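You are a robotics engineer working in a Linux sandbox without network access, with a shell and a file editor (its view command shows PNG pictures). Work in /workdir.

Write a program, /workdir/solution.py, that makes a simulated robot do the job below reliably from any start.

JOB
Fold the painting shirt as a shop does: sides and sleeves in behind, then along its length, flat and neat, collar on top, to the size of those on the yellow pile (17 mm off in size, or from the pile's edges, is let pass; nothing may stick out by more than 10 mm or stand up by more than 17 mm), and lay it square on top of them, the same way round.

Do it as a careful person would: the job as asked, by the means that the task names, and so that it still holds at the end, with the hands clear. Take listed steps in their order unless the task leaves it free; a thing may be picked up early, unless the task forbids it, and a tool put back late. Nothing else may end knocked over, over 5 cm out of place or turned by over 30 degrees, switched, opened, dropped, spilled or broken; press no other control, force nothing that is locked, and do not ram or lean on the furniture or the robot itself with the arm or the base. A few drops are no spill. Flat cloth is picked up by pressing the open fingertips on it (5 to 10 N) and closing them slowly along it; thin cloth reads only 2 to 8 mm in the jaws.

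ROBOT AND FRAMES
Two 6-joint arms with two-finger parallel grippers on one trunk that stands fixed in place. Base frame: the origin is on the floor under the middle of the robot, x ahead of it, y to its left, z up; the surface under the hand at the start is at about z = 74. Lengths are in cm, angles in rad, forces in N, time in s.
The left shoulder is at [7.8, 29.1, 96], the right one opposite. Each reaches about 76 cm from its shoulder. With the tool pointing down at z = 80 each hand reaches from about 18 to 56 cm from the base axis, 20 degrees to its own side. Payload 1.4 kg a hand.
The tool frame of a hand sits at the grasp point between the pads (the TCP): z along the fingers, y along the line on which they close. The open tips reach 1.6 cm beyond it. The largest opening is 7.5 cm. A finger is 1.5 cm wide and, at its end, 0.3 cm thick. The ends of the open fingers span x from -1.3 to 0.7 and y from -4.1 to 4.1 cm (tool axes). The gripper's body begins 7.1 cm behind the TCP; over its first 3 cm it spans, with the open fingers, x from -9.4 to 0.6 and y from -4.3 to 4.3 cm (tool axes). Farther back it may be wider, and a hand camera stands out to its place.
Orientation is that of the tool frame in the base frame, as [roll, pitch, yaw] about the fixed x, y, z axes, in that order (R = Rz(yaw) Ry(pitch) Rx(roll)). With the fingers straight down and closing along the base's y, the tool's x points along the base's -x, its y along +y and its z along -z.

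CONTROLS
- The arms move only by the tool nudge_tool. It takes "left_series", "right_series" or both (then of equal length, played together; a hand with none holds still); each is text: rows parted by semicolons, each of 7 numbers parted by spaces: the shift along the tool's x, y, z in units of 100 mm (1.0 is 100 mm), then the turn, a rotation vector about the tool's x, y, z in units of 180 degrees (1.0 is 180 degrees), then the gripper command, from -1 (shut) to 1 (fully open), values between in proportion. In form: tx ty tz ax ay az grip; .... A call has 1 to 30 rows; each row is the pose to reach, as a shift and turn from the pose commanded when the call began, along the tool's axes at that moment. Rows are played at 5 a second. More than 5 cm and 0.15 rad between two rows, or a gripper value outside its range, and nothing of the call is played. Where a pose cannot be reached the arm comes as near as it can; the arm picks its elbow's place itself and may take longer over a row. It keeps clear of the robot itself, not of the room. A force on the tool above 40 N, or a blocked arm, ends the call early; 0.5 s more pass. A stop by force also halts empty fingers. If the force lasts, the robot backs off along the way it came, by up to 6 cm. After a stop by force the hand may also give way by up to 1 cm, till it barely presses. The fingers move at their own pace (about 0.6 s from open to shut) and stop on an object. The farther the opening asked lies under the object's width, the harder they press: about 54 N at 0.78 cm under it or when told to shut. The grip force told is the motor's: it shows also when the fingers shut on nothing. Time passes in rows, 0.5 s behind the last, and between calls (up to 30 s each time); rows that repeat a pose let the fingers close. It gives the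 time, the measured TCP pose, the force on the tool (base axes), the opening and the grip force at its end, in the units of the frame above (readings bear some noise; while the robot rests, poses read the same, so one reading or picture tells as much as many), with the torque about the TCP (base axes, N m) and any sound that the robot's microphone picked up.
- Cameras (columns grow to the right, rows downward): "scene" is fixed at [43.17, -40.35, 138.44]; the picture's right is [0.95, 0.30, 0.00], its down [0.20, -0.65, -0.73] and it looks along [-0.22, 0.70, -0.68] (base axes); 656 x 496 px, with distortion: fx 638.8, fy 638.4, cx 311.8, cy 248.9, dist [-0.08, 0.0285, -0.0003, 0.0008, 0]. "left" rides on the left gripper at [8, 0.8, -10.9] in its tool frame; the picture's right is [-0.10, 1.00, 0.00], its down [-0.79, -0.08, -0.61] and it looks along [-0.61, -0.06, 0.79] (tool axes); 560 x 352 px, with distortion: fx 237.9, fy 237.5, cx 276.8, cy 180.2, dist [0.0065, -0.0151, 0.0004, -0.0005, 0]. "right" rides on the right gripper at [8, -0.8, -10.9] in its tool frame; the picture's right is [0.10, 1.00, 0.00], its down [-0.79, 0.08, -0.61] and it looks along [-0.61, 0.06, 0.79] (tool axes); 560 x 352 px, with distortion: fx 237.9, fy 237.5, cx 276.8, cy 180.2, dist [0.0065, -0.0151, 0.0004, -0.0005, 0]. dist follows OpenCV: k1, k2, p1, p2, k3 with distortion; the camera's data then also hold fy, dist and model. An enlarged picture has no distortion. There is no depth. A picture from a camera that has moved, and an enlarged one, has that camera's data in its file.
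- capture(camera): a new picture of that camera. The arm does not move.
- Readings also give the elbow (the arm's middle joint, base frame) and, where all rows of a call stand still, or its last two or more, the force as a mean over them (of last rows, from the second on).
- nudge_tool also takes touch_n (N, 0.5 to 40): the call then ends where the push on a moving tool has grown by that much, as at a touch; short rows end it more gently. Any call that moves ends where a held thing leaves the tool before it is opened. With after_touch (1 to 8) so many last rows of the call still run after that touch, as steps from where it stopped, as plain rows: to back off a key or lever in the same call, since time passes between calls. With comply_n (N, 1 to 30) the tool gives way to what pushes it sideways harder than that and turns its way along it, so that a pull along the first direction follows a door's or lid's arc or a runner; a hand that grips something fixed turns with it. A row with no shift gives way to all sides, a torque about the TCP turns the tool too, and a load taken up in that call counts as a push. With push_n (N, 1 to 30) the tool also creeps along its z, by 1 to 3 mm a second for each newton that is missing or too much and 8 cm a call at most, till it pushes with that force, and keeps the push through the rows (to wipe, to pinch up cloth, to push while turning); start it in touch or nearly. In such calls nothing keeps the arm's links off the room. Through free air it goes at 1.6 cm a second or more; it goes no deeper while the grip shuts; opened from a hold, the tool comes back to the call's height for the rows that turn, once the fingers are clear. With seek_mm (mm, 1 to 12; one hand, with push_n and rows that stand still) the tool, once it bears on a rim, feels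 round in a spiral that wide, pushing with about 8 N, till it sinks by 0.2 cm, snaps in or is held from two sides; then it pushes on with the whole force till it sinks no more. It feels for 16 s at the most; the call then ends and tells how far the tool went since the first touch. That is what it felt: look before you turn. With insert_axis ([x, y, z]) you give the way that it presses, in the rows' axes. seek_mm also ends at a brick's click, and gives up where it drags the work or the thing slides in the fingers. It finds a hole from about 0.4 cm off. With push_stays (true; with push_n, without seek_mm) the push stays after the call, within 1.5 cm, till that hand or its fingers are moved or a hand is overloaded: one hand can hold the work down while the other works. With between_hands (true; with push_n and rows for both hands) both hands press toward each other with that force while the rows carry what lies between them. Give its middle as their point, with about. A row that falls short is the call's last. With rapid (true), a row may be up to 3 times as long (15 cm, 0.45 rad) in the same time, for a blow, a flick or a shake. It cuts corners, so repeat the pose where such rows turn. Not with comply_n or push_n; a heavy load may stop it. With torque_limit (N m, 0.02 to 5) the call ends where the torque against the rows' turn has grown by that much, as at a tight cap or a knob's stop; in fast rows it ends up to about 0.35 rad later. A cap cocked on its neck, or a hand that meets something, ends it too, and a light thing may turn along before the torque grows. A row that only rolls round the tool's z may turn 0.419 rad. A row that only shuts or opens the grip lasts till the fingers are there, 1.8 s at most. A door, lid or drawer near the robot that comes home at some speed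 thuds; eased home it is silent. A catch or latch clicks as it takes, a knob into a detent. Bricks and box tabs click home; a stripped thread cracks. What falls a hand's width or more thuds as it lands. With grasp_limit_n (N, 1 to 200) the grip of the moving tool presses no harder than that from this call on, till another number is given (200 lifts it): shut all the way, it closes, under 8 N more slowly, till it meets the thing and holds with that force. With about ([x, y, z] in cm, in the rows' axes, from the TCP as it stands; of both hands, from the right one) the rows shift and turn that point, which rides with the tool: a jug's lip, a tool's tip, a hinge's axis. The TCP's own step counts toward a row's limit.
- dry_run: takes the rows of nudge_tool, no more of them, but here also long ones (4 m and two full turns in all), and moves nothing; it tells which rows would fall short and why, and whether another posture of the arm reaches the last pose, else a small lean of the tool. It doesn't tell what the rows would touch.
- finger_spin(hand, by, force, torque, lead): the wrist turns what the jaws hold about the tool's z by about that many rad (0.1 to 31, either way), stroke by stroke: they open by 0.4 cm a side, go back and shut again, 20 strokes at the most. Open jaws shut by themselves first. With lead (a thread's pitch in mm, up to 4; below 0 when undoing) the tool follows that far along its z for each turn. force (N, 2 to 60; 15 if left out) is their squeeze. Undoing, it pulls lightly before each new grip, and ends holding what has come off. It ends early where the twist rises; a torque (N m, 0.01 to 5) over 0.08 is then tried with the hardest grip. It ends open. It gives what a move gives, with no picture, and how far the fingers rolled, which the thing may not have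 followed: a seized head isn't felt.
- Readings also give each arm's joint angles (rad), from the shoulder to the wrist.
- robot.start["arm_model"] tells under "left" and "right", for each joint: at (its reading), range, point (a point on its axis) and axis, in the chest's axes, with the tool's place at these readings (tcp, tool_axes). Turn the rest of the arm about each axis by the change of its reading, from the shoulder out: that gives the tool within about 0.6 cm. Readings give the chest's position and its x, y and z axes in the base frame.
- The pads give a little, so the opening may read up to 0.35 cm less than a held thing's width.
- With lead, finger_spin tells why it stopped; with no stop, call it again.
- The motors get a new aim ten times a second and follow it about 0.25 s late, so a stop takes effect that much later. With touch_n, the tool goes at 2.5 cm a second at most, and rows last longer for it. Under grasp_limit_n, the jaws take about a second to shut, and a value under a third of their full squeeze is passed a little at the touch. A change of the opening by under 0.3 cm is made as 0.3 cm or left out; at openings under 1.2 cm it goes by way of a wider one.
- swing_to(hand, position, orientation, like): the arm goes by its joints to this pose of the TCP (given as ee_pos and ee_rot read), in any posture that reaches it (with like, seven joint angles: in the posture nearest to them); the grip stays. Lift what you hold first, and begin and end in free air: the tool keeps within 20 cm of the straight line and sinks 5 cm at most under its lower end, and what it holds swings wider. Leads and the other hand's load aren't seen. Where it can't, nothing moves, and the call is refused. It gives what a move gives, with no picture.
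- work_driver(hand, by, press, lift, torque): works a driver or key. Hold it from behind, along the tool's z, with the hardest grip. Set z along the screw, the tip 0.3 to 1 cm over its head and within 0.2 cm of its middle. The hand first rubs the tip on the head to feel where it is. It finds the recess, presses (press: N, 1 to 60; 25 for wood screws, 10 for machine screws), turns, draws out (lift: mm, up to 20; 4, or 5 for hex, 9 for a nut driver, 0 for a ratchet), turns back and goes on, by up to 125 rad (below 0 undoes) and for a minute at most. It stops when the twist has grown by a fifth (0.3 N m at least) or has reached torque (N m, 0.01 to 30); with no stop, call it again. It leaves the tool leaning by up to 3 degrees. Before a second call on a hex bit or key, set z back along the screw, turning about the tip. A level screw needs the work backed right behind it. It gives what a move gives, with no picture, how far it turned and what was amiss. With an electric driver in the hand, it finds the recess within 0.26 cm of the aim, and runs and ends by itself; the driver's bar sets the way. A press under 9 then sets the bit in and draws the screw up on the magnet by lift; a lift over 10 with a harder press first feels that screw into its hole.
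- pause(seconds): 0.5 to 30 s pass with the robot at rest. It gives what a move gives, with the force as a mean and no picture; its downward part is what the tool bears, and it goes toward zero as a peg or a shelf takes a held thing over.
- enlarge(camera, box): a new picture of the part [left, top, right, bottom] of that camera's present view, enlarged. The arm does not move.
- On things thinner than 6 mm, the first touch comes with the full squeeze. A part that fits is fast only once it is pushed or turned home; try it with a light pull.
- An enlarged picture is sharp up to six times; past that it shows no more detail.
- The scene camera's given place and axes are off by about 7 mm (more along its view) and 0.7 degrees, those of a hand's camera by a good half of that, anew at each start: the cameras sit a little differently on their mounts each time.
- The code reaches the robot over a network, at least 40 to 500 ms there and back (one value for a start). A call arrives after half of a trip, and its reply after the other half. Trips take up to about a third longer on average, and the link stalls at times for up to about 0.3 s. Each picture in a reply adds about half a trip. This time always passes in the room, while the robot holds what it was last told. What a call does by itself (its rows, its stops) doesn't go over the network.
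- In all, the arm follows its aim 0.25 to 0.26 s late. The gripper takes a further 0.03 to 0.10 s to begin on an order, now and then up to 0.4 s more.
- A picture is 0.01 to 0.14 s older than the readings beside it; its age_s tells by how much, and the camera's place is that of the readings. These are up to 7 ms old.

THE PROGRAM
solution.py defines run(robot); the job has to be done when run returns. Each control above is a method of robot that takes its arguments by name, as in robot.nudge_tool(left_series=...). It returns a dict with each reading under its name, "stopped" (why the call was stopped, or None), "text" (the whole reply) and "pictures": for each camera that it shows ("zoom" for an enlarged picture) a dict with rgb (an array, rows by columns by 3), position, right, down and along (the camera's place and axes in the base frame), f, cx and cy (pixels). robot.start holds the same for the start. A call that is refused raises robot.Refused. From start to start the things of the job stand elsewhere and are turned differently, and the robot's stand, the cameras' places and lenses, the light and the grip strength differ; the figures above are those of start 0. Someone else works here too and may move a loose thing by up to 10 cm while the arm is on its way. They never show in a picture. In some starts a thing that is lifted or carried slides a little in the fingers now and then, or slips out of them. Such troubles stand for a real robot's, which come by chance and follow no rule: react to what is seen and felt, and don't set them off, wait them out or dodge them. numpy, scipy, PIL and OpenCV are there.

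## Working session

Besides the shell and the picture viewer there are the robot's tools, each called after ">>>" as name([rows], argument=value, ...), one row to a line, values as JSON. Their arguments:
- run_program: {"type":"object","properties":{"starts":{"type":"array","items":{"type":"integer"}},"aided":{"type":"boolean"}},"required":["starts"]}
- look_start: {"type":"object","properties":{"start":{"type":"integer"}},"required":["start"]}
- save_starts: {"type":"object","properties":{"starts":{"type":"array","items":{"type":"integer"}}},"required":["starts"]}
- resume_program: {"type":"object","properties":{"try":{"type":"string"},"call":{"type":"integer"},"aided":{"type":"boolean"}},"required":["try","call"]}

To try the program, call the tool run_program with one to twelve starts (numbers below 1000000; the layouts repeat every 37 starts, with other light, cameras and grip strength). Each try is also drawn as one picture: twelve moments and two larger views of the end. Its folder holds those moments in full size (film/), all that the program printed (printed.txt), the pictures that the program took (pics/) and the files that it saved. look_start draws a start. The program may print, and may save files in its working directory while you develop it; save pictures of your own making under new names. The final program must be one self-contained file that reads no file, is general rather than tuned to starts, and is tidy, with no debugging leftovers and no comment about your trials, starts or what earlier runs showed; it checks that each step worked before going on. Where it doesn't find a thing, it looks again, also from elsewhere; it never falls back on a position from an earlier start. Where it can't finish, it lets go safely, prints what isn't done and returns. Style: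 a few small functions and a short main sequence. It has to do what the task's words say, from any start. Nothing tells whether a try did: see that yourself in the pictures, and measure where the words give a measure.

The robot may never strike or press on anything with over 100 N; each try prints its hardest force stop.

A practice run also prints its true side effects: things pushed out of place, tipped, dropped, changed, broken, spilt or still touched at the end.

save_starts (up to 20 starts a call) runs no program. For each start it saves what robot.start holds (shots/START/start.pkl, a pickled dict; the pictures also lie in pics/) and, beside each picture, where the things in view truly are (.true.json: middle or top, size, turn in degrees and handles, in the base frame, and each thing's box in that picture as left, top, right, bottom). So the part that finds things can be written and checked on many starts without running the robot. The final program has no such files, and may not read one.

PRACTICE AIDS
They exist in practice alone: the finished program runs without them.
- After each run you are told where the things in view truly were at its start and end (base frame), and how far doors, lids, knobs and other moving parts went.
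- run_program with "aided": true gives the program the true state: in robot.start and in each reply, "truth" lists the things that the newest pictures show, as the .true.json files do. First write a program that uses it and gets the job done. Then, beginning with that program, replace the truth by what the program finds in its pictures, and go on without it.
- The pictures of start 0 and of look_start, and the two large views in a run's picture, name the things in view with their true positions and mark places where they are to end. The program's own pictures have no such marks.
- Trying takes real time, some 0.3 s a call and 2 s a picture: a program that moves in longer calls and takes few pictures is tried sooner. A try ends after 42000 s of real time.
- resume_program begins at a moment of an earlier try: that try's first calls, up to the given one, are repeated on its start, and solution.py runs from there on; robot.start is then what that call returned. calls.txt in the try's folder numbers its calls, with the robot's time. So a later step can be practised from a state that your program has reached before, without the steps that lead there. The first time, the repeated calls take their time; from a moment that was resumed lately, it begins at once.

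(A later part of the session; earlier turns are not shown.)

```bash
cd /workdir && ls && wc -l src/*.py && cat src/core.py
```

```text
build.py
common.py
crop.py
fin.py
kin.py
m1.txt
m2.txt
mkstate32.py
mkviews.py
mock.py
mont.py
old
pics
runs
shots
solution.py
src
start0
summ.py
t1.py
t2.py
t4.py
vis.py
  372 src/core.py
   55 src/dbg.py
   24 src/e1.py
   87 src/job.py
  188 src/plan.py
  183 src/see.py
  909 total
from itertools import product

import cv2
import numpy as np
from scipy import ndimage as ndi
from scipy.optimize import least_squares
from scipy.spatial.transform import Rotation

TABLE = 74.0
CLOTH = 74.25
UP = np.array([0.0, 0.0, 1.0])
TIP = np.array([0.2, 0.0, 1.6])     # between the fingertips, in tool axes
OPEN = 7.5
JOINTS = [0, 1, 3, 4, 5, 6]
STIFFNESS = np.array([260, 260, 200, 45, 28, 28]) * 100.0     # N cm per rad
DEGREE = np.radians(1)
# An arm's errors: joint offsets, its mount, its camera's mount, and each joint's share of its lag.
USUAL_ERRORS = np.r_[np.zeros(10), -0.6 * DEGREE, np.zeros(7), [0.3] * 6]
ERROR_SPREAD = np.r_[DEGREE * np.array([0.5, 0.7, 0.6, 2.5, 1.5, 2]), 0.7, 0.4, 0.4,
                     DEGREE * np.array([0.4, 0.6, 0.1]), [0.3] * 3, [0.3 * DEGREE] * 3, [0.2] * 6]
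PARKED = np.array([-0.3, -0.1, 1.9, 1.1, 1.57, 0.0])
# Half outline of the spread shirt: (from the hem, from the centre line).
HALF = np.array([(0, 16.65), (26.4, 16.65), (24.8, 20.7), (33.9, 26.1), (41, 14.5),
                 (44.2, 6.4), (45.2, 5.4), (44, 3.5), (43.5, 0)])
OUTLINE = np.r_[HALF, (HALF[:-1] * [1, -1])[::-1]]
EYES = np.array([32.7, 0.0])
# Outline of a folded shirt of the pile, from its middle, and the heights at which such outlines lie.
HALF_FOLDED = np.array([(-11, 2), (-10.6, 7.6), (-9.8, 8.4), (-3, 8.9), (8.1, 9.05), (9.2, 7.9),
                        (9.8, 6), (11, 4.9), (10, 3), (9.7, 0)])
FOLDED = np.r_[HALF_FOLDED, (HALF_FOLDED[:-1] * [1, -1])[::-1]]
FOLDED_EYES = np.array([-0.45, 0.25])
# Where the hands' cameras look at the spread shirt from: (back, outward, up, wrist roll).
OUTLOOKS = ((15, 14, 40, -1.4), (6, 8, 36, -1.7), (20, 6, 30, -0.4), (22, -4, 34, 0.7), (14, -18, 30, -0.6),
            (10, 0, 26, 0.9), (2, 4, 34, 1.7), (18, 14, 44, 1.4), (10, 18, 27, 1.7))
LAYERS = (75.2, 77.3, 79.6)


class Failed(Exception):
    """A step could not be done."""


class Slipped(Failed):
    """The cloth left a hand."""


# ---------------------------------------------------------------- geometry

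def turn(vector):
    return cv2.Rodrigues(np.asarray(vector, float))[0]


def turn_vector(matrix):
    return Rotation.from_matrix(matrix).as_rotvec()


def unit(vector):
    return vector / np.linalg.norm(vector, axis=-1, keepdims=True)


def heading(angle):
    return np.array([np.cos(angle), np.sin(angle), 0.0])


class Frame:
    """A place on the table: u points toward the collar, v to the left of it."""

    def __init__(self, x, y, angle):
        self.origin = np.array([x, y, TABLE])
        self.angle = angle
        self.u, self.v = heading(angle), heading(angle + np.pi / 2)

    def at(self, a, b, height=0.0):
        return self.origin + a * self.u + b * self.v + height * UP

    def local(self, points):
        return (points - self.origin) @ np.array([self.u, self.v]).T

    def moved(self, a, b, angle=0.0):
        return Frame(*self.at(a, b)[:2], self.angle + angle)

    def way_to(self, other):
        return np.r_[self.local(other.origin), other.angle - self.angle]

    def values(self):
        return [*self.origin[:2], self.angle]


def outside(points, polygon):
    """Signed distance of each point from a clockwise polygon; outside is positive."""
    sides = np.roll(polygon, -1, 0) - polygon
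    rel = points[:, None] - polygon
    share = np.clip((rel * sides).sum(2) / (sides * sides).sum(1), 0, 1)
    gap = rel - share[..., None] * sides
    length = np.linalg.norm(gap, axis=2)
    i, k = np.arange(len(points)), length.argmin(1)
    return length[i, k] * np.sign(gap[i, k, 1] * sides[k, 0] - gap[i, k, 0] * sides[k, 1])


def minimise(miss, seed, low, high):
    """Least squares within bounds; miss takes a stack of trial values."""
    def slope(x):
        values = miss(x + 1e-6 * np.eye(len(x) + 1, len(x)))
        return (values[:-1] - values[-1]).T / 1e-6
    return least_squares(lambda x: miss(x[None])[0], np.clip(seed, low + 1e-3, high - 1e-3), slope,
                         (low, high), max_nfev=40, ftol=1e-3, xtol=1e-5).x


# -------------------------------------------------------------------- arms

class Arm:
    """Kinematics of one arm, with the errors of its joints, its mount and its camera's mount."""

    def __init__(self, name, start):
        model = start["arm_model"][name]
        self.name, self.side = name, 1 if name == "left" else -1
        chest = np.array(start["chest position"])
        self.zero = np.array(model["at"])[JOINTS]
        self.low, self.high = np.array(model["range"])[JOINTS].T
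        self.points = np.array(model["point"])[JOINTS] + chest
        self.axes = np.array([unit(a) for a in np.array(model["axis"])[JOINTS]])
        self.tool = Rotation.from_matrix(np.array(model["tool_axes"]).T).as_matrix()
        self.tip = np.array(model["tcp"]) + chest + self.tool @ TIP
        self.errors = USUAL_ERRORS
        self.read(start)
        self.aim, self.opening = self.joints, OPEN
        tip, axes = self.forward(self.joints)
        eye, view = given_pose(start["pictures"][name])
        self.eye, self.view = axes.T @ (eye - tip), axes.T @ view

    def read(self, reply):
        self.joints = np.array(reply[self.name + "_joint angles"])[JOINTS]
        self.force = np.array(reply[self.name + "_ft_force"])
        self.width = reply[self.name + "_grip_width"]

    def chain(self, joints, errors):
        """Fingertips, tool axes and a point on each joint, for one posture or a stack of them."""
        angles = (joints + errors[:6] - self.zero)[..., None, None]
        cross = np.cross(np.eye(3), self.axes[:, None])
        spins = np.eye(3) + np.sin(angles) * cross + (1 - np.cos(angles)) * (cross @ cross)
        rot, points = turn(errors[9:12]), [self.points[0] + errors[6:9] + 0 * angles[..., 0, 0, :]]
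        for i, link in enumerate(np.diff(np.r_[self.points, [self.tip]], axis=0)):
            rot = rot @ spins[..., i, :, :]
            points.append(points[-1] + rot @ link)
        return points[-1], rot @ self.tool, np.stack(points, axis=-2)

    def forward(self, joints):
        """The fingertips and the tool's axes, as the robot reads them."""
        return self.chain(joints, 0 * self.errors)[:2]

    def true(self, joints):
        """The fingertips and the tool's axes, as they truly are."""
        return self.chain(joints, self.errors)[:2]

    def pose(self):
        return self.true(self.joints + self.errors[18:] * (self.aim - self.joints))

    def rows_between(self, first, second):
        (p, a), (q, b) = self.forward(first), self.forward(second)
        return 1 + int(max(np.linalg.norm(q - p) / 4.5, np.linalg.norm(turn_vector(a.T @ b)) / 0.14))

    def camera(self, joints, errors):
        tip, axes = self.chain(joints, errors)[:2]
        return tip + axes @ (self.eye + errors[12:15]), axes @ turn(errors[15:18]) @ self.view

    def solve(self, tip, axes, seed):
        """The joint readings that truly give this pose, as nearly as the arm can."""
        def miss(joints):
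            at, rot = self.true(joints)
            return np.c_[at - tip, 6 * (rot - axes).reshape(-1, 9)]
        return minimise(miss, seed, self.low + 0.005, self.high - 0.005)

    def shifted(self, joints, shift):
        tip, axes = self.true(joints)
        return self.solve(tip + shift, axes, joints)

    def pressing(self, joints, force):
        """The aim that makes the soft joints press straight down with this force."""
        levers = (self.forward(joints + 1e-6 * np.eye(6))[0] - self.forward(joints)[0])[:, 2] / 1e-6
        return np.clip(joints - force * levers / STIFFNESS, self.low + 0.005, self.high - 0.005)

    def solve_view(self, eye, target, roll):
        """Joint readings that put the camera near eye, with target above the fingers."""
        def miss(joints):
            at, view = self.camera(joints, self.errors)
            sight = view @ unit(np.array([0, -0.36, 1.0]))
            return np.c_[at - eye, 100 * (sight - unit(target - at)), 4 * (joints[:, 5] - roll)]
        return minimise(miss, [0.3, 0.3, 1.4, 1.2, 1.5, roll], self.low + 0.06, self.high - 0.06)

    def solve_top_view(self, target, bearing, height):
        """Joint readings that put the camera over target, the fingers pointing along bearing."""
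        def miss(joints):
            at, view = self.camera(joints, self.errors)
            sight = view @ unit(np.array([0, -0.28, 1.0]))
            return np.c_[(at - target - height * UP) * [0.5, 0.5, 1], 100 * (sight - unit(target - at)),
                         40 * view[..., 0] @ heading(bearing), 60 * np.maximum(0.5 - joints[:, 2], 0)]
        away = target - self.points[0]
        seed = [-self.side * np.arctan2(away[1], away[0]), 0.3, 1.2, 0.6, 1.57, 0]
        return minimise(miss, seed, self.low + 0.06, self.high - 0.06)


def hand_axes(yaw, lean=0.0, tilt=0.0):
    """Fingers down, the camera looking along yaw; leant that way, then tilted to its left."""
    return turn(UP * yaw) @ turn([tilt, 0, 0]) @ turn([0, -lean, 0]) @ np.diag([-1.0, 1.0, -1.0])


class Rig:
    """Both arms, moved by the true poses of their fingertips."""

    def __init__(self, robot):
        self.robot = robot
        self.left, self.right = self.arms = [Arm(name, robot.start) for name in ("left", "right")]
        self.pile = None

    def take(self, reply, moved):
        for arm in self.arms:
            arm.read(reply)
        self.t = reply["t"]  #DEBUG
        if reply["stopped"] or "out of reach" in reply["text"]:
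            print("STOP", reply["stopped"], [l for l in reply["text"].split("\n") if "out of reach" in l or "force" in l or "width" in l])  #DEBUG
            for arm in moved:
                arm.aim = arm.joints
            why = reply["stopped"] or "out of reach"
            raise (Slipped if "left the tool" in why else Failed)("a move ended early: " + why)

    def swing(self, arm, joints):
        tip, axes = arm.forward(joints)
        reply = self.robot.swing_to(
            hand=arm.name, position=(tip - axes @ TIP).tolist(),
            orientation=Rotation.from_matrix(axes).as_euler("xyz").tolist(),
            like=np.insert(joints, 2, 0.0).tolist())
        arm.aim = joints
        self.take(reply, [arm])

    def series(self, arm, rows):
        tip0, axes0 = arm.forward(arm.aim)
        text = []
        for *joints, opening in rows:
            tip, axes = arm.forward(joints)
            shift = axes0.T @ (tip - axes @ TIP - tip0) + TIP
            row = [*shift / 10, *turn_vector(axes0.T @ axes) / np.pi, 2 * opening / OPEN - 1]
            text.append(" ".join("%.5f" % value for value in row))
        return "; ".join(text)

    def play(self, rows):
        """Play {arm: [(joints, opening), ...]}, adding rows where a step is too long."""
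        full = {arm: [np.r_[arm.aim, arm.opening]] for arm in rows}
        for step in zip(*rows.values()):
            count = max(arm.rows_between(full[arm][-1][:6], row[0]) for arm, row in zip(rows, step))
            for arm, row in zip(rows, step):
                full[arm].extend(np.linspace(full[arm][-1], np.r_[row], count + 1)[1:])
        for first in range(1, len(full[arm]), 30):
            part = {arm: full[arm][first:first + 30] for arm in rows}
            reply = self.robot.nudge_tool(**{arm.name + "_series": self.series(arm, part[arm]) for arm in rows})
            for arm in rows:
                arm.aim, arm.opening = part[arm][-1][:6], part[arm][-1][6]
            self.take(reply, rows)


# ------------------------------------------------------------------ vision

def given_pose(picture):
    axes = np.array([picture["right"], picture["down"], picture["along"]]).T
    return np.array(picture["position"], float), Rotation.from_matrix(axes).as_matrix()


def rays(picture, pixels):
    if not len(pixels):
        return np.zeros((0, 3))
    lens = np.array([[picture["f"], 0, picture["cx"]],
                     [0, picture.get("fy", picture["f"]), picture["cy"]], [0, 0, 1]])
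    flat = cv2.undistortPoints(np.asarray(pixels, float).reshape(-1, 1, 2), lens,
                               np.array(picture.get("dist", np.zeros(5)), float))[:, 0]
    return np.c_[flat, np.ones(len(flat))]


def on_plane(sights, camera, height):
    eye, view = camera
    world = sights @ view.T
    return eye + world * ((height - eye[2]) / np.minimum(world[:, 2], -1e-3))[:, None]


def colours(picture):
    """Masks of the yellow cloth and of the table, and how yellow each pixel is."""
    red, green, blue = cv2.split(cv2.GaussianBlur(picture["rgb"].astype(np.float32), (0, 0), 0.8))
    warmth = (red - blue) / (red + blue + 10)
    cloth = ndi.binary_dilation((warmth > 0.2) & (green > 1.3 * blue), iterations=2) & (warmth > 0.1)
    table = (red < 0.85 * green) & (red < 0.85 * blue) & (green > 35)
    return ndi.binary_opening(cloth, iterations=2), table, red - blue


def edge_sights(picture):
    """Lines of sight to where yellow cloth borders on the table."""
    cloth, table, yellow = colours(picture)
    row, col = np.nonzero(cloth & ~ndi.binary_erosion(cloth, border_value=1))
    slope = np.gradient(cv2.GaussianBlur(cloth.astype(np.float32), (0, 0), 2))
    out = -np.array([slope[0][row, col], slope[1][row, col]])
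    out /= np.linalg.norm(out, axis=0) + 1e-9
    at = np.array([row, col], float)
    keep = np.all([ndi.map_coordinates(table, at + d * out, order=0) for d in (4, 6)], axis=0)
    at, out = at[:, keep], out[:, keep]
    across = at[..., None] + out[..., None] * np.arange(-3, 3.1, 0.5)
    level = ndi.map_coordinates(yellow, across, order=1, mode="nearest")
    level = np.clip((level - level[:, -1:]) / (level[:, :1] - level[:, -1:] + 1e-6), 0, 1)
    return rays(picture, (at + (level.sum(1) / 2 - 3.25) * out)[::-1].T)


def eye_sights(picture):
    """Lines of sight to what is white within yellow cloth: the eyes of the printed owl."""
    red, green, blue = cv2.split(picture["rgb"].astype(np.float32))
    inside = ndi.binary_erosion(ndi.binary_fill_holes(colours(picture)[0]), iterations=4)
    around = cv2.medianBlur(picture["rgb"], 41)
    row, col = np.nonzero(inside & (blue > 0.62 * red) & (green > around[..., 1]) & (blue > 1.6 * around[..., 2]))
    return rays(picture, np.c_[col, row])


def fingertip_sights(pictures):
    """Lines of sight to the two open fingertips: what stays grey in all of a hand's pictures."""
    colour = np.mean([np.ptp(p["rgb"].astype(np.float32), axis=2) for p in pictures], axis=0)
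    colour = cv2.GaussianBlur(colour, (0, 0), 0.7)
    cx, cy, f = (pictures[0][key] for key in ("cx", "cy", "f"))
    tips = []
    for side in (-1, 1):
        left, top = int(cx + side * 0.27 * f) - 35, int(cy - 0.13 * f) - 35
        window = colour[top:top + 80, left:left + 70]
        labels = ndi.label(window < (np.median(window[:10]) + np.percentile(window, 5)) / 2)[0]
        row, col = np.nonzero(labels == np.bincount(labels[-1])[1:].argmax() + 1)
        tips.append((left + col[row <= row.min() + 2].mean(), top + row.min() - 0.5))
    return rays(pictures[0], tips)


class View:
    """A picture from a hand's camera, with the arm's posture."""

    def __init__(self, rig, arm):
        self.picture = rig.robot.capture(camera=arm.name)["pictures"][arm.name]
        self.arm, self.joints, self.lag = arm, arm.joints, arm.aim - arm.joints
        self.edges, self.eyes = edge_sights(self.picture), eye_sights(self.picture)

    def camera(self, errors=None):
        errors = self.arm.errors if errors is None else errors
        return self.arm.camera(self.joints + errors[18:] * self.lag, errors)


def thin(items, count):
    return items[::max(1, len(items) // count)]


def edge_points(views, height):
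    return np.concatenate([on_plane(view.edges[::2], view.camera(), height) for view in views])


def eye_point(views, height, near):
    """Where the owl's eyes are, if they show near this place."""
    points = np.concatenate([on_plane(view.eyes, view.camera(), height) for view in views])
    points = points[np.linalg.norm((points - near)[:, :2], axis=1) < 5]
    return points.mean(0) if len(points) > 30 else None


def robust_fit(terms, guess, spread, scales):
    """Gauss-Newton over terms (indices, function), held to guess by spread; outliers fade out."""
    x = np.array(guess, float)
    for scale in scales:
        normal, pull = np.eye(len(x)), (guess - x) / spread
        for index, function in terms:
            miss = function(x[index])
            slope = np.array([function(x[index] + nudge) - miss
                              for nudge in np.diag(spread[index] * 1e-5)]) / 1e-5
            weighted = slope / (1 + (miss / scale) ** 2) / scale ** 2
            normal[np.ix_(index, index)] += weighted @ slope.T
            pull[index] -= weighted @ miss
        x += spread * np.linalg.solve(normal, pull)
    return x
```

```bash
cd /workdir && cat src/plan.py src/see.py
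```

```text
# ---------------------------------------------------------------- planning

# Balls that cover the hand (place in tool axes, radius) and the arm (link, along, above, radius).
HAND = np.array([(9, 0, -13.8, 1.9), (4, 0, -13.5, 1), (-1.5, 5, -8.8, 1.5), (-1.5, -5, -8.8, 1.5),
                 (-8.4, 3.5, -8.4, 2.1), (-8.4, -3.5, -8.4, 2.1), (-4.5, 0, -11, 3.5), (-4.6, 0, -18, 3.7)])
LINKS = np.array([(1, 11, 0, 3.7), (1, 16, 0, 3.7), (1, 21.5, 0.8, 5.2), (2, 1.5, 3.5, 7.5), (2, 11, 3, 3.8),
                  (2, 16, 2.5, 3.8), (2, 22, 0.8, 4.7), (3, 0.7, -0.3, 5.1), (3, 7.4, 3.1, 3.7), (3, 9.9, 2.3, 3.8)])
RADII = np.r_[HAND[:, 3], LINKS[:, 3]]


def balls(arm, joints, true=False):
    tip, axes, points = arm.chain(np.atleast_2d(joints), true * arm.errors)
    link = LINKS[:, 0].astype(int)
    along = unit(np.diff(points, axis=1))
    above = np.cross(along, unit(np.cross(UP, along[:, :1])))
    return np.concatenate([tip[:, None] + HAND[:, :3] @ axes.swapaxes(1, 2),
                           points[:, link] + along[:, link] * LINKS[:, 1:2] + above[:, link] * LINKS[:, 2:3]], 1)


def box_gaps(centres, low, high):
    return np.linalg.norm(centres - np.clip(centres, low, high), axis=-1) - RADII


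def arm_gaps(first, second):
    return (np.linalg.norm(first[:, :, None] - second[:, None], axis=3) - RADII).min(2) - RADII


def intrusion(rig, postures):
    """How much too near each ball is to the table, the wall, the pile, the trunk or the other arm."""
    read = [balls(arm, joints) for arm, joints in postures.items()]
    gaps = []
    for (arm, joints), centres in zip(postures.items(), read):
        true = balls(arm, joints, True)
        gaps += [true[..., 2] - RADII - TABLE - 1.2, 48 - true[..., 1] - RADII]
        if rig.pile:
            on_pile = np.concatenate([rig.pile.local(true), true[..., 2:]], axis=2)
            gaps += [box_gaps(on_pile, [-12, -10, 0], [12, 10, 78.2]) - 1.2]
        gaps += [box_gaps(points, [-20, -49, 0], [15, 49, 85.3]) - 2.3 for points in (true, centres)]
        gaps += [box_gaps(centres, [6, y, 0], [6, y, 97])[:, :count] - 7
                 for y, count in ((30 * arm.side, len(HAND)), (-30 * arm.side, None))]
    if len(read) == 2:
        apart = arm_gaps(*read)
        gaps += [apart - 2.2, 0.025 * (apart.min(1, keepdims=True) - 8)]
    return np.maximum(-np.concatenate(gaps, axis=1), 0)


def reach(rig, goals, seeds, level=False):
    """Joints that bring each hand's fingertips to its goal (tip, axes), leaning as they must."""
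    def miss(stack):
        postures = dict(zip(goals, np.split(stack, len(goals), axis=1)))
        terms = [8 * intrusion(rig, postures)]
        for arm, joints in postures.items():
            (tip, axes), (at, rot) = goals[arm], arm.true(joints)
            terms += [4 * (at - tip), (rot - axes)[..., 1] * ([6, 6, 80] if level else 3),
                      1.5 * (rot - axes)[..., 2], 60 * np.maximum(0.5 - joints[:, 2:3], 0)]
        return np.concatenate(terms + [0.15 * (stack - seed)], axis=1)
    seed = np.concatenate([seeds[arm] for arm in goals])
    low, high = np.concatenate([(arm.low + 0.04, arm.high - 0.04) for arm in goals], axis=1)
    best = minimise(miss, seed, low, high)
    return dict(zip(goals, np.split(best, len(goals)))), np.linalg.norm(miss(best[None])[0, :-len(seed)])


def first_guess(arm, tip, yaw):
    away = tip - arm.points[0]
    bearing = np.arctan2(away[1], away[0])
    roll = (yaw - bearing + np.pi) % (2 * np.pi) - np.pi
    return np.array([-arm.side * bearing, 0.8, 1.5, 0.7, 1.57, arm.side * roll])


def between(keys, counts):
    """The first key, then the rows from each key to the next, counts of them each time."""
    return np.concatenate([keys[:1]] + [np.linspace(a, b, n + 1)[1:] for a, b, n in zip(keys, keys[1:], counts)])


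def line_goals(grips, row, aside=0.0):
    """Poses of the hands that hold a line (x, y, z, yaw, tilt) at {arm: (offset, lean, roll)}."""
    *middle, yaw, tilt = row
    return {arm: (middle + offset * heading(yaw) + [0, aside * arm.side, 0], hand_axes(yaw, lean, tilt) @ turn(UP * roll))
            for arm, (offset, lean, roll) in grips.items()}


def first_postures(rig, grips, row):
    """Postures for the first row, found by bringing the hands in from their own sides."""
    postures = {arm: first_guess(arm, tip, row[3] + grips[arm][2]) for arm, (tip, _) in line_goals(grips, row, 16).items()}
    for aside in (16, 8, 3, 0):
        postures, miss = reach(rig, line_goals(grips, row, aside), postures, level=aside < 5)
    return postures, miss


def trace(rig, grips, rows, postures, miss):
    path, misses = [postures], [miss]
    for row in rows[1:]:
        postures, miss = reach(rig, line_goals(grips, row), postures)
        path.append(postures)
        misses.append(miss)
    return path, np.array(misses)


def plan(rig, rows, choices):
    """The best path along rows, among the choices {arm: (offset, lean)} and both ways round of each hand."""
    starts = []
    for choice, rolls in product(choices, product((0, np.pi), repeat=len(choices[0]))):
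        grips = {arm: (*choice[arm], roll) for arm, roll in zip(choice, rolls)}
        starts.append((grips, *first_postures(rig, grips, rows[0])))
    least = min(start[2] for start in starts)
    paths = [trace(rig, grips, rows, postures, miss) for grips, postures, miss in starts if miss < least + 1.0]
    path, misses = min(paths, key=lambda found: found[1][0] + found[1].max() + found[1].mean())
    print('plan', len(paths), misses[0].round(1), misses.max().round(1), misses.argmax(), misses[-5].round(1), 'gap', len(path[0]) > 1 and np.min([arm_gaps(*[balls(a, q) for a, q in p.items()]).min() for p in path]).round(1))  #DEBUG
    return path


def follow(rig, path, opening=0.0):
    """Move along path; where one arm comes after the other, in steps too short to catch it up."""
    steps = [{arm: arm.aim for arm in path[0]}]
    for postures in path:
        last, count = steps[-1], 1
        if len(postures) == 2:
            ends = [balls(arm, [last[arm], postures[arm]]) for arm in postures]
            gaps = arm_gaps(ends[0][[0, 1, 0, 1]], ends[1][[0, 1, 1, 0]]).min(1)
            count = int(np.clip(1 + 3.5 * (gaps[:2].min() - gaps.min()) / max(gaps[:2].min() - 1, 1), 1, 5))
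        steps += [{arm: last[arm] + (postures[arm] - last[arm]) * (i + 1) / count for arm in last} for i in range(count)]
    rig.play({arm: [(postures[arm], opening) for postures in steps[1:]] for arm in path[0]})


def travel(rig, arm, joints):
    """Swing to a posture, unless the way there comes too near something."""
    near = intrusion(rig, {arm: np.linspace(arm.aim, joints, 14)}).max(1)
    if near.max() > near[0] + 0.6:
        print('travel via', arm.name, arm.aim.round(2), joints.round(2))  #DEBUG
        return False
    try:
        rig.swing(arm, joints)
    except rig.robot.Refused as e:
        print('refused', arm.name, joints.round(2), str(e)[:200])  #DEBUG
        return False
    return True


def park(rig):
    for arm in rig.arms + rig.arms[:1]:
        if abs(arm.aim - PARKED).max() > 0.05:
            travel(rig, arm, PARKED)


def set_opening(rig, arms, opening):
    if any(arm.opening != opening for arm in arms):
        follow(rig, [{arm: arm.shifted(arm.aim, 0.1 * UP) for arm in arms}], opening)


def approach(rig, poses, seeds, opening):
    """Bring the hands above these poses, each from its own side, the nearer one first."""
    set_opening(rig, poses, opening)
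    for aside in (5, 10, 16):
        goals = {arm: (tip + [0, aside * arm.side, 9], axes) for arm, (tip, axes) in poses.items()}
        above = reach(rig, goals, seeds)[0]
        if all(travel(rig, arm, above[arm]) for arm in sorted(poses, key=lambda arm: poses[arm][0][0])):
            return
    raise Failed("the hands found no way to the shirt")


def pinch(rig, postures, opening, force=8.0):
    """Press the open fingertips on the cloth at these postures and close them along it."""
    poses = {arm: arm.true(joints) for arm, joints in postures.items()}
    approach(rig, poses, postures, opening)
    follow(rig, [{arm: arm.shifted(postures[arm], height * UP) for arm in postures} for height in (4, 2.5)], opening)
    free = {arm: arm.force[2] for arm in postures}
    touch = {arm: arm.shifted(postures[arm], (poses[arm][0] - arm.pose()[0]) * [0.7, 0.7, 0] + 0.35 * UP)
             for arm in postures}
    push = {arm: force for arm in postures}
    for _ in range(4):
        follow(rig, [touch] * (_ == 0) + [{arm: arm.pressing(touch[arm], push[arm]) for arm in postures}], opening)
        print('press', *['%s %.2f %s %.1f' % (a.name, push[a], (a.pose()[0] - poses[a][0]).round(1), a.force[2] - free[a]) for a in postures])  #DEBUG
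        short = {arm: force - (arm.force[2] - free[arm]) for arm in postures}
        if max(short.values()) < 2.5:
            break
        push = {arm: push[arm] + short[arm] for arm in postures}
    pressing = {arm: arm.aim for arm in postures}
    for _ in range(3):
        widths = np.r_[np.arange(max(arm.width for arm in postures), 0, -0.7)[1:], 0]
        try:
            rig.play({arm: [(arm.shifted(pressing[arm], UP * 0.03 * (i % 2)), width)
                            for i, width in enumerate(widths, 1)] for arm in postures})
            break
        except Slipped:
            continue
    print('shut', rig.t, *['%s %.2f %s' % (a.name, a.width, (a.pose()[0] - poses[a][0]).round(1)) for a in postures])  #DEBUG


# ----------------------------------------------------------------- finding

def look(rig, arm, postures):
    views = [View(rig, arm) for joints in postures if travel(rig, arm, joints)]
    park(rig)
    return views


def look_down(rig, arms, target, bearings):
    set_opening(rig, arms, OPEN)
    views = [view for arm in arms
             for view in look(rig, arm, [arm.solve_top_view(target, bearing, 50) for bearing in bearings])]
    if not views:
        raise Failed("no camera could be brought over the table")
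    keep(rig, views, target)  #DEBUG
    return views


def rough_place(points, outline):
    """The frame in which this outline meets the most edge points."""
    size = 200
    cells = np.round(points[:, :2] + [40, 100]).astype(int)
    cells = cells[((cells >= 0) & (cells < size)).all(1)]
    empty = np.ones((size, size), bool)
    empty[cells[:, 0], cells[:, 1]] = False
    near = np.exp(-(ndi.distance_transform_edt(empty) / 2.0) ** 2).astype(np.float32)
    best = []
    for angle in np.arange(-180, 180, 4) * DEGREE:
        corners = outline @ turn(UP * angle)[:2, :2].T + 50
        stencil = cv2.polylines(np.zeros((101, 101), np.float32),
                                [np.int32(corners[:, ::-1].round())], True, 1.0)
        score = cv2.filter2D(near, -1, stencil / stencil.sum(), borderType=cv2.BORDER_CONSTANT)
        x, y = np.unravel_index(score.argmax(), score.shape)
        best.append((score.max(), x - 40.0, y - 100.0, angle))
    return Frame(*max(best)[1:])


def outline_miss(sights, camera, frame):
    """How far each line of sight misses the spread shirt's outline, in hand-camera pixels."""
    points = on_plane(sights, camera, CLOTH)
    return outside(frame.local(points), OUTLINE) * 240 / np.linalg.norm(points - camera[0], axis=1)


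def calibrate(rig, views, shirt):
    """Fit the spread shirt's place and the errors of both arms; also gives the median miss."""
    def view_term(view):
        sights = thin(view.edges[abs(outline_miss(view.edges, view.camera(), shirt)) < 40], 60)
        return lambda x: outline_miss(sights, view.camera(x[3:27] + np.r_[x[27:], np.zeros(18)]), Frame(*x[:3]))

    def tip_term(arm):
        sights = fingertip_sights([view.picture for view in views if view.arm is arm])

        def miss(x):
            seen = (np.array([[0.3, -3.9, 0], [0.3, 3.9, 0]]) - arm.eye - x[:3]) @ turn(x[3:]) @ arm.view
            return 240 * (seen[:, :2] / seen[:, 2:] - sights[:, :2]).ravel()
        return miss

    own = {arm: 3 + 24 * i + np.arange(24) for i, arm in enumerate(rig.arms)}
    terms = [(np.r_[0:3, own[view.arm], 51 + 6 * i:57 + 6 * i], view_term(view)) for i, view in enumerate(views)]
    terms += [(own[arm][12:18], tip_term(arm)) for arm in rig.arms]
    play = np.tile(DEGREE * np.array([0.17, 0.12, 0.17, 0.27, 0.18, 0.25]), len(views))
    x = robust_fit(terms, np.r_[shirt.values(), USUAL_ERRORS, USUAL_ERRORS, 0 * play],
                   np.r_[50, 50, 1, ERROR_SPREAD, ERROR_SPREAD, play], (20, 10, 5, 3, 2, 1.5, 1.5))
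    for arm in rig.arms:
        arm.errors = x[own[arm]]
        print(arm.name, ((arm.errors - USUAL_ERRORS) / ERROR_SPREAD).round(1).tolist())  #DEBUG
    print("miss", np.round([np.median(abs(f(x[i]))) for i, f in terms], 1).tolist(), np.std(x[51:] / play).round(2))  #DEBUG
    return Frame(*x[:3]), np.median(abs(np.concatenate([term(x[index]) for index, term in terms])))


def find_shirt(rig):
    """Look at the spread shirt from many postures, which also tells the errors of both arms."""
    points = [on_plane(edge_sights(p), given_pose(p), CLOTH) for p in rig.robot.start["pictures"].values()]
    shirt = rough_place(np.concatenate(points), OUTLINE)
    park(rig)
    for _ in range(3):
        middle, views = shirt.at(23, 0), []
        for arm in rig.arms:
            views += look(rig, arm, [arm.solve_view(middle + [-back, out * arm.side, up], middle, roll)
                                     for back, out, up, roll in OUTLOOKS])
        if min(sum(view.arm is arm and len(view.edges) > 100 for view in views) for arm in rig.arms) >= 5:
            shirt, miss = calibrate(rig, views, shirt)
            if miss < 1.5:
                return shirt
        views = look_down(rig, rig.arms, np.array([42.0, 0.0, TABLE]), (0.0, np.pi / 2))
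        shirt = rough_place(edge_points(views, CLOTH), OUTLINE)
    raise Failed("the spread shirt was not found")


def fit_pile(views, top, layers):
    """The places of the pile's shirts, from the lowest up, and how far they miss; near top."""
    heights = LAYERS[:layers]
    eyes = eye_point(views, heights[-1] + 0.5, top.origin)
    close = outside(top.local(edge_points(views, heights[-1])), FOLDED) < 4
    if eyes is None or close.sum() < 100:
        return [top] * layers, np.inf
    points = [edge_points(views, height)[close] for height in heights]

    def places(x):
        return [Frame(*x[:3]).moved(*offset) for offset in x[3:].reshape(-1, 3)] + [Frame(*x[:3])]

    def edge_miss(x):
        return np.min([outside(place.local(p), FOLDED) for place, p in zip(places(x), points)], axis=0)

    def eye_miss(x):
        return np.tile(Frame(*x).local(eyes) - FOLDED_EYES, 30)

    x = robust_fit([(np.arange(3 * layers), edge_miss), (np.arange(3), eye_miss)],
                   np.r_[top.values(), [0, 0, 0] * (layers - 1)],
                   np.r_[5, 5, 0.3, [0.25, 0.25, 0.015] * (layers - 1)], (3, 2, 1, 1, 0.5, 0.5))
    return places(x), np.minimum(abs(edge_miss(x)), 1.5).mean()


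def find_pile(rig, shirt, spots, layers=2):
    """Look for the pile round each of these spots in turn; gives the places of its shirts."""
    for spot in spots:
        for _ in range(3):
            views = look_down(rig, [rig.right if spot[1] < 0 else rig.left], spot + 4 * UP, (0.7, -0.7))
            points = edge_points(views, LAYERS[layers - 1])
            if shirt:
                points = points[outside(shirt.place.local(edge_points(views, CLOTH)), shirt.outline()) > 2]
            rough = rough_place(points, FOLDED)
            places, miss = min((fit_pile(views, Frame(*rough.origin[:2], rough.angle % (np.pi / 2) + k * np.pi / 2), layers)
                                for k in (-2, -1, 0, 1)), key=lambda found: found[1])
            report_pile(rig, places, miss)  #DEBUG
            if miss > 0.8:
                break
            spot, last = places[-1].origin, spot
            if np.linalg.norm(spot - last) < 4:
                rig.pile = places[1]
                return places
    raise Failed("the pile was not found")


class Shirt:
    """Where the shirt lies (origin in the middle of the hem), and how far in its sides are folded."""

    def __init__(self, place, folds):
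        self.place, self.folds = place, folds

    def outline(self):
        def half(fold):
            if fold is None:
                return HALF
            return np.r_[[(0, fold[0]), (44.2 - 0.395 * (fold[1] - 6.4), fold[1])], HALF[5:]]
        return np.r_[half(self.folds.get(1)), (half(self.folds.get(-1))[:-1] * [1, -1])[::-1]]


def fit_shirt(views, points, guess):
    """The shirt, folded like guess, that best meets these edge points, and how far it misses."""
    def shirt(x):
        return Shirt(Frame(*x[:3]), dict(zip(guess.folds, x[3:].reshape(-1, 2))))

    def edge_miss(x):
        return outside(shirt(x).place.local(points), shirt(x).outline())

    def eye_miss(x):
        return np.tile(Frame(*x).local(eyes) - EYES, 100)

    x = np.r_[guess.place.values(), np.ravel(list(guess.folds.values()))]
    points = points[edge_miss(x) < 6]
    eyes = eye_point(views, CLOTH + 0.4 * len(guess.folds), guess.place.at(*EYES))
    if eyes is None or len(points) < 100:
        return guess, np.inf
    x = robust_fit([(np.arange(len(x)), edge_miss), (np.arange(3), eye_miss)], x,
                   np.r_[5, 5, 0.2, [2] * (len(x) - 3)], (4, 3, 2, 1, 1, 0.5, 0.5))
    print('folds', x[:2].round(1), np.degrees(x[2]).round(1), list(guess.folds), x[3:].round(1), 'eyes', Frame(*x[:3]).local(eyes).round(1), np.percentile(edge_miss(x), [2, 25, 75, 98]).round(1))  #DEBUG
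    return shirt(x), np.minimum(abs(edge_miss(x)), 3).mean()


def measure_shirt(rig, expected):
    """Look at the shirt from above; if it is not where it was expected, look again where it is."""
    for _ in range(3):
        views = look_down(rig, rig.arms, expected.place.at(22, 0), (expected.place.angle + np.pi / 2,))
        points = edge_points(views, CLOTH + 0.2 * len(expected.folds))
        points = points[outside(rig.pile.local(edge_points(views, LAYERS[0])), FOLDED) > 4]
        shirt, miss = fit_shirt(views, points, expected)
        if miss < 0.9:
            return shirt
        expected = Shirt(rough_place(points, expected.outline()), expected.folds)
    raise Failed("the shirt does not lie flat")
```

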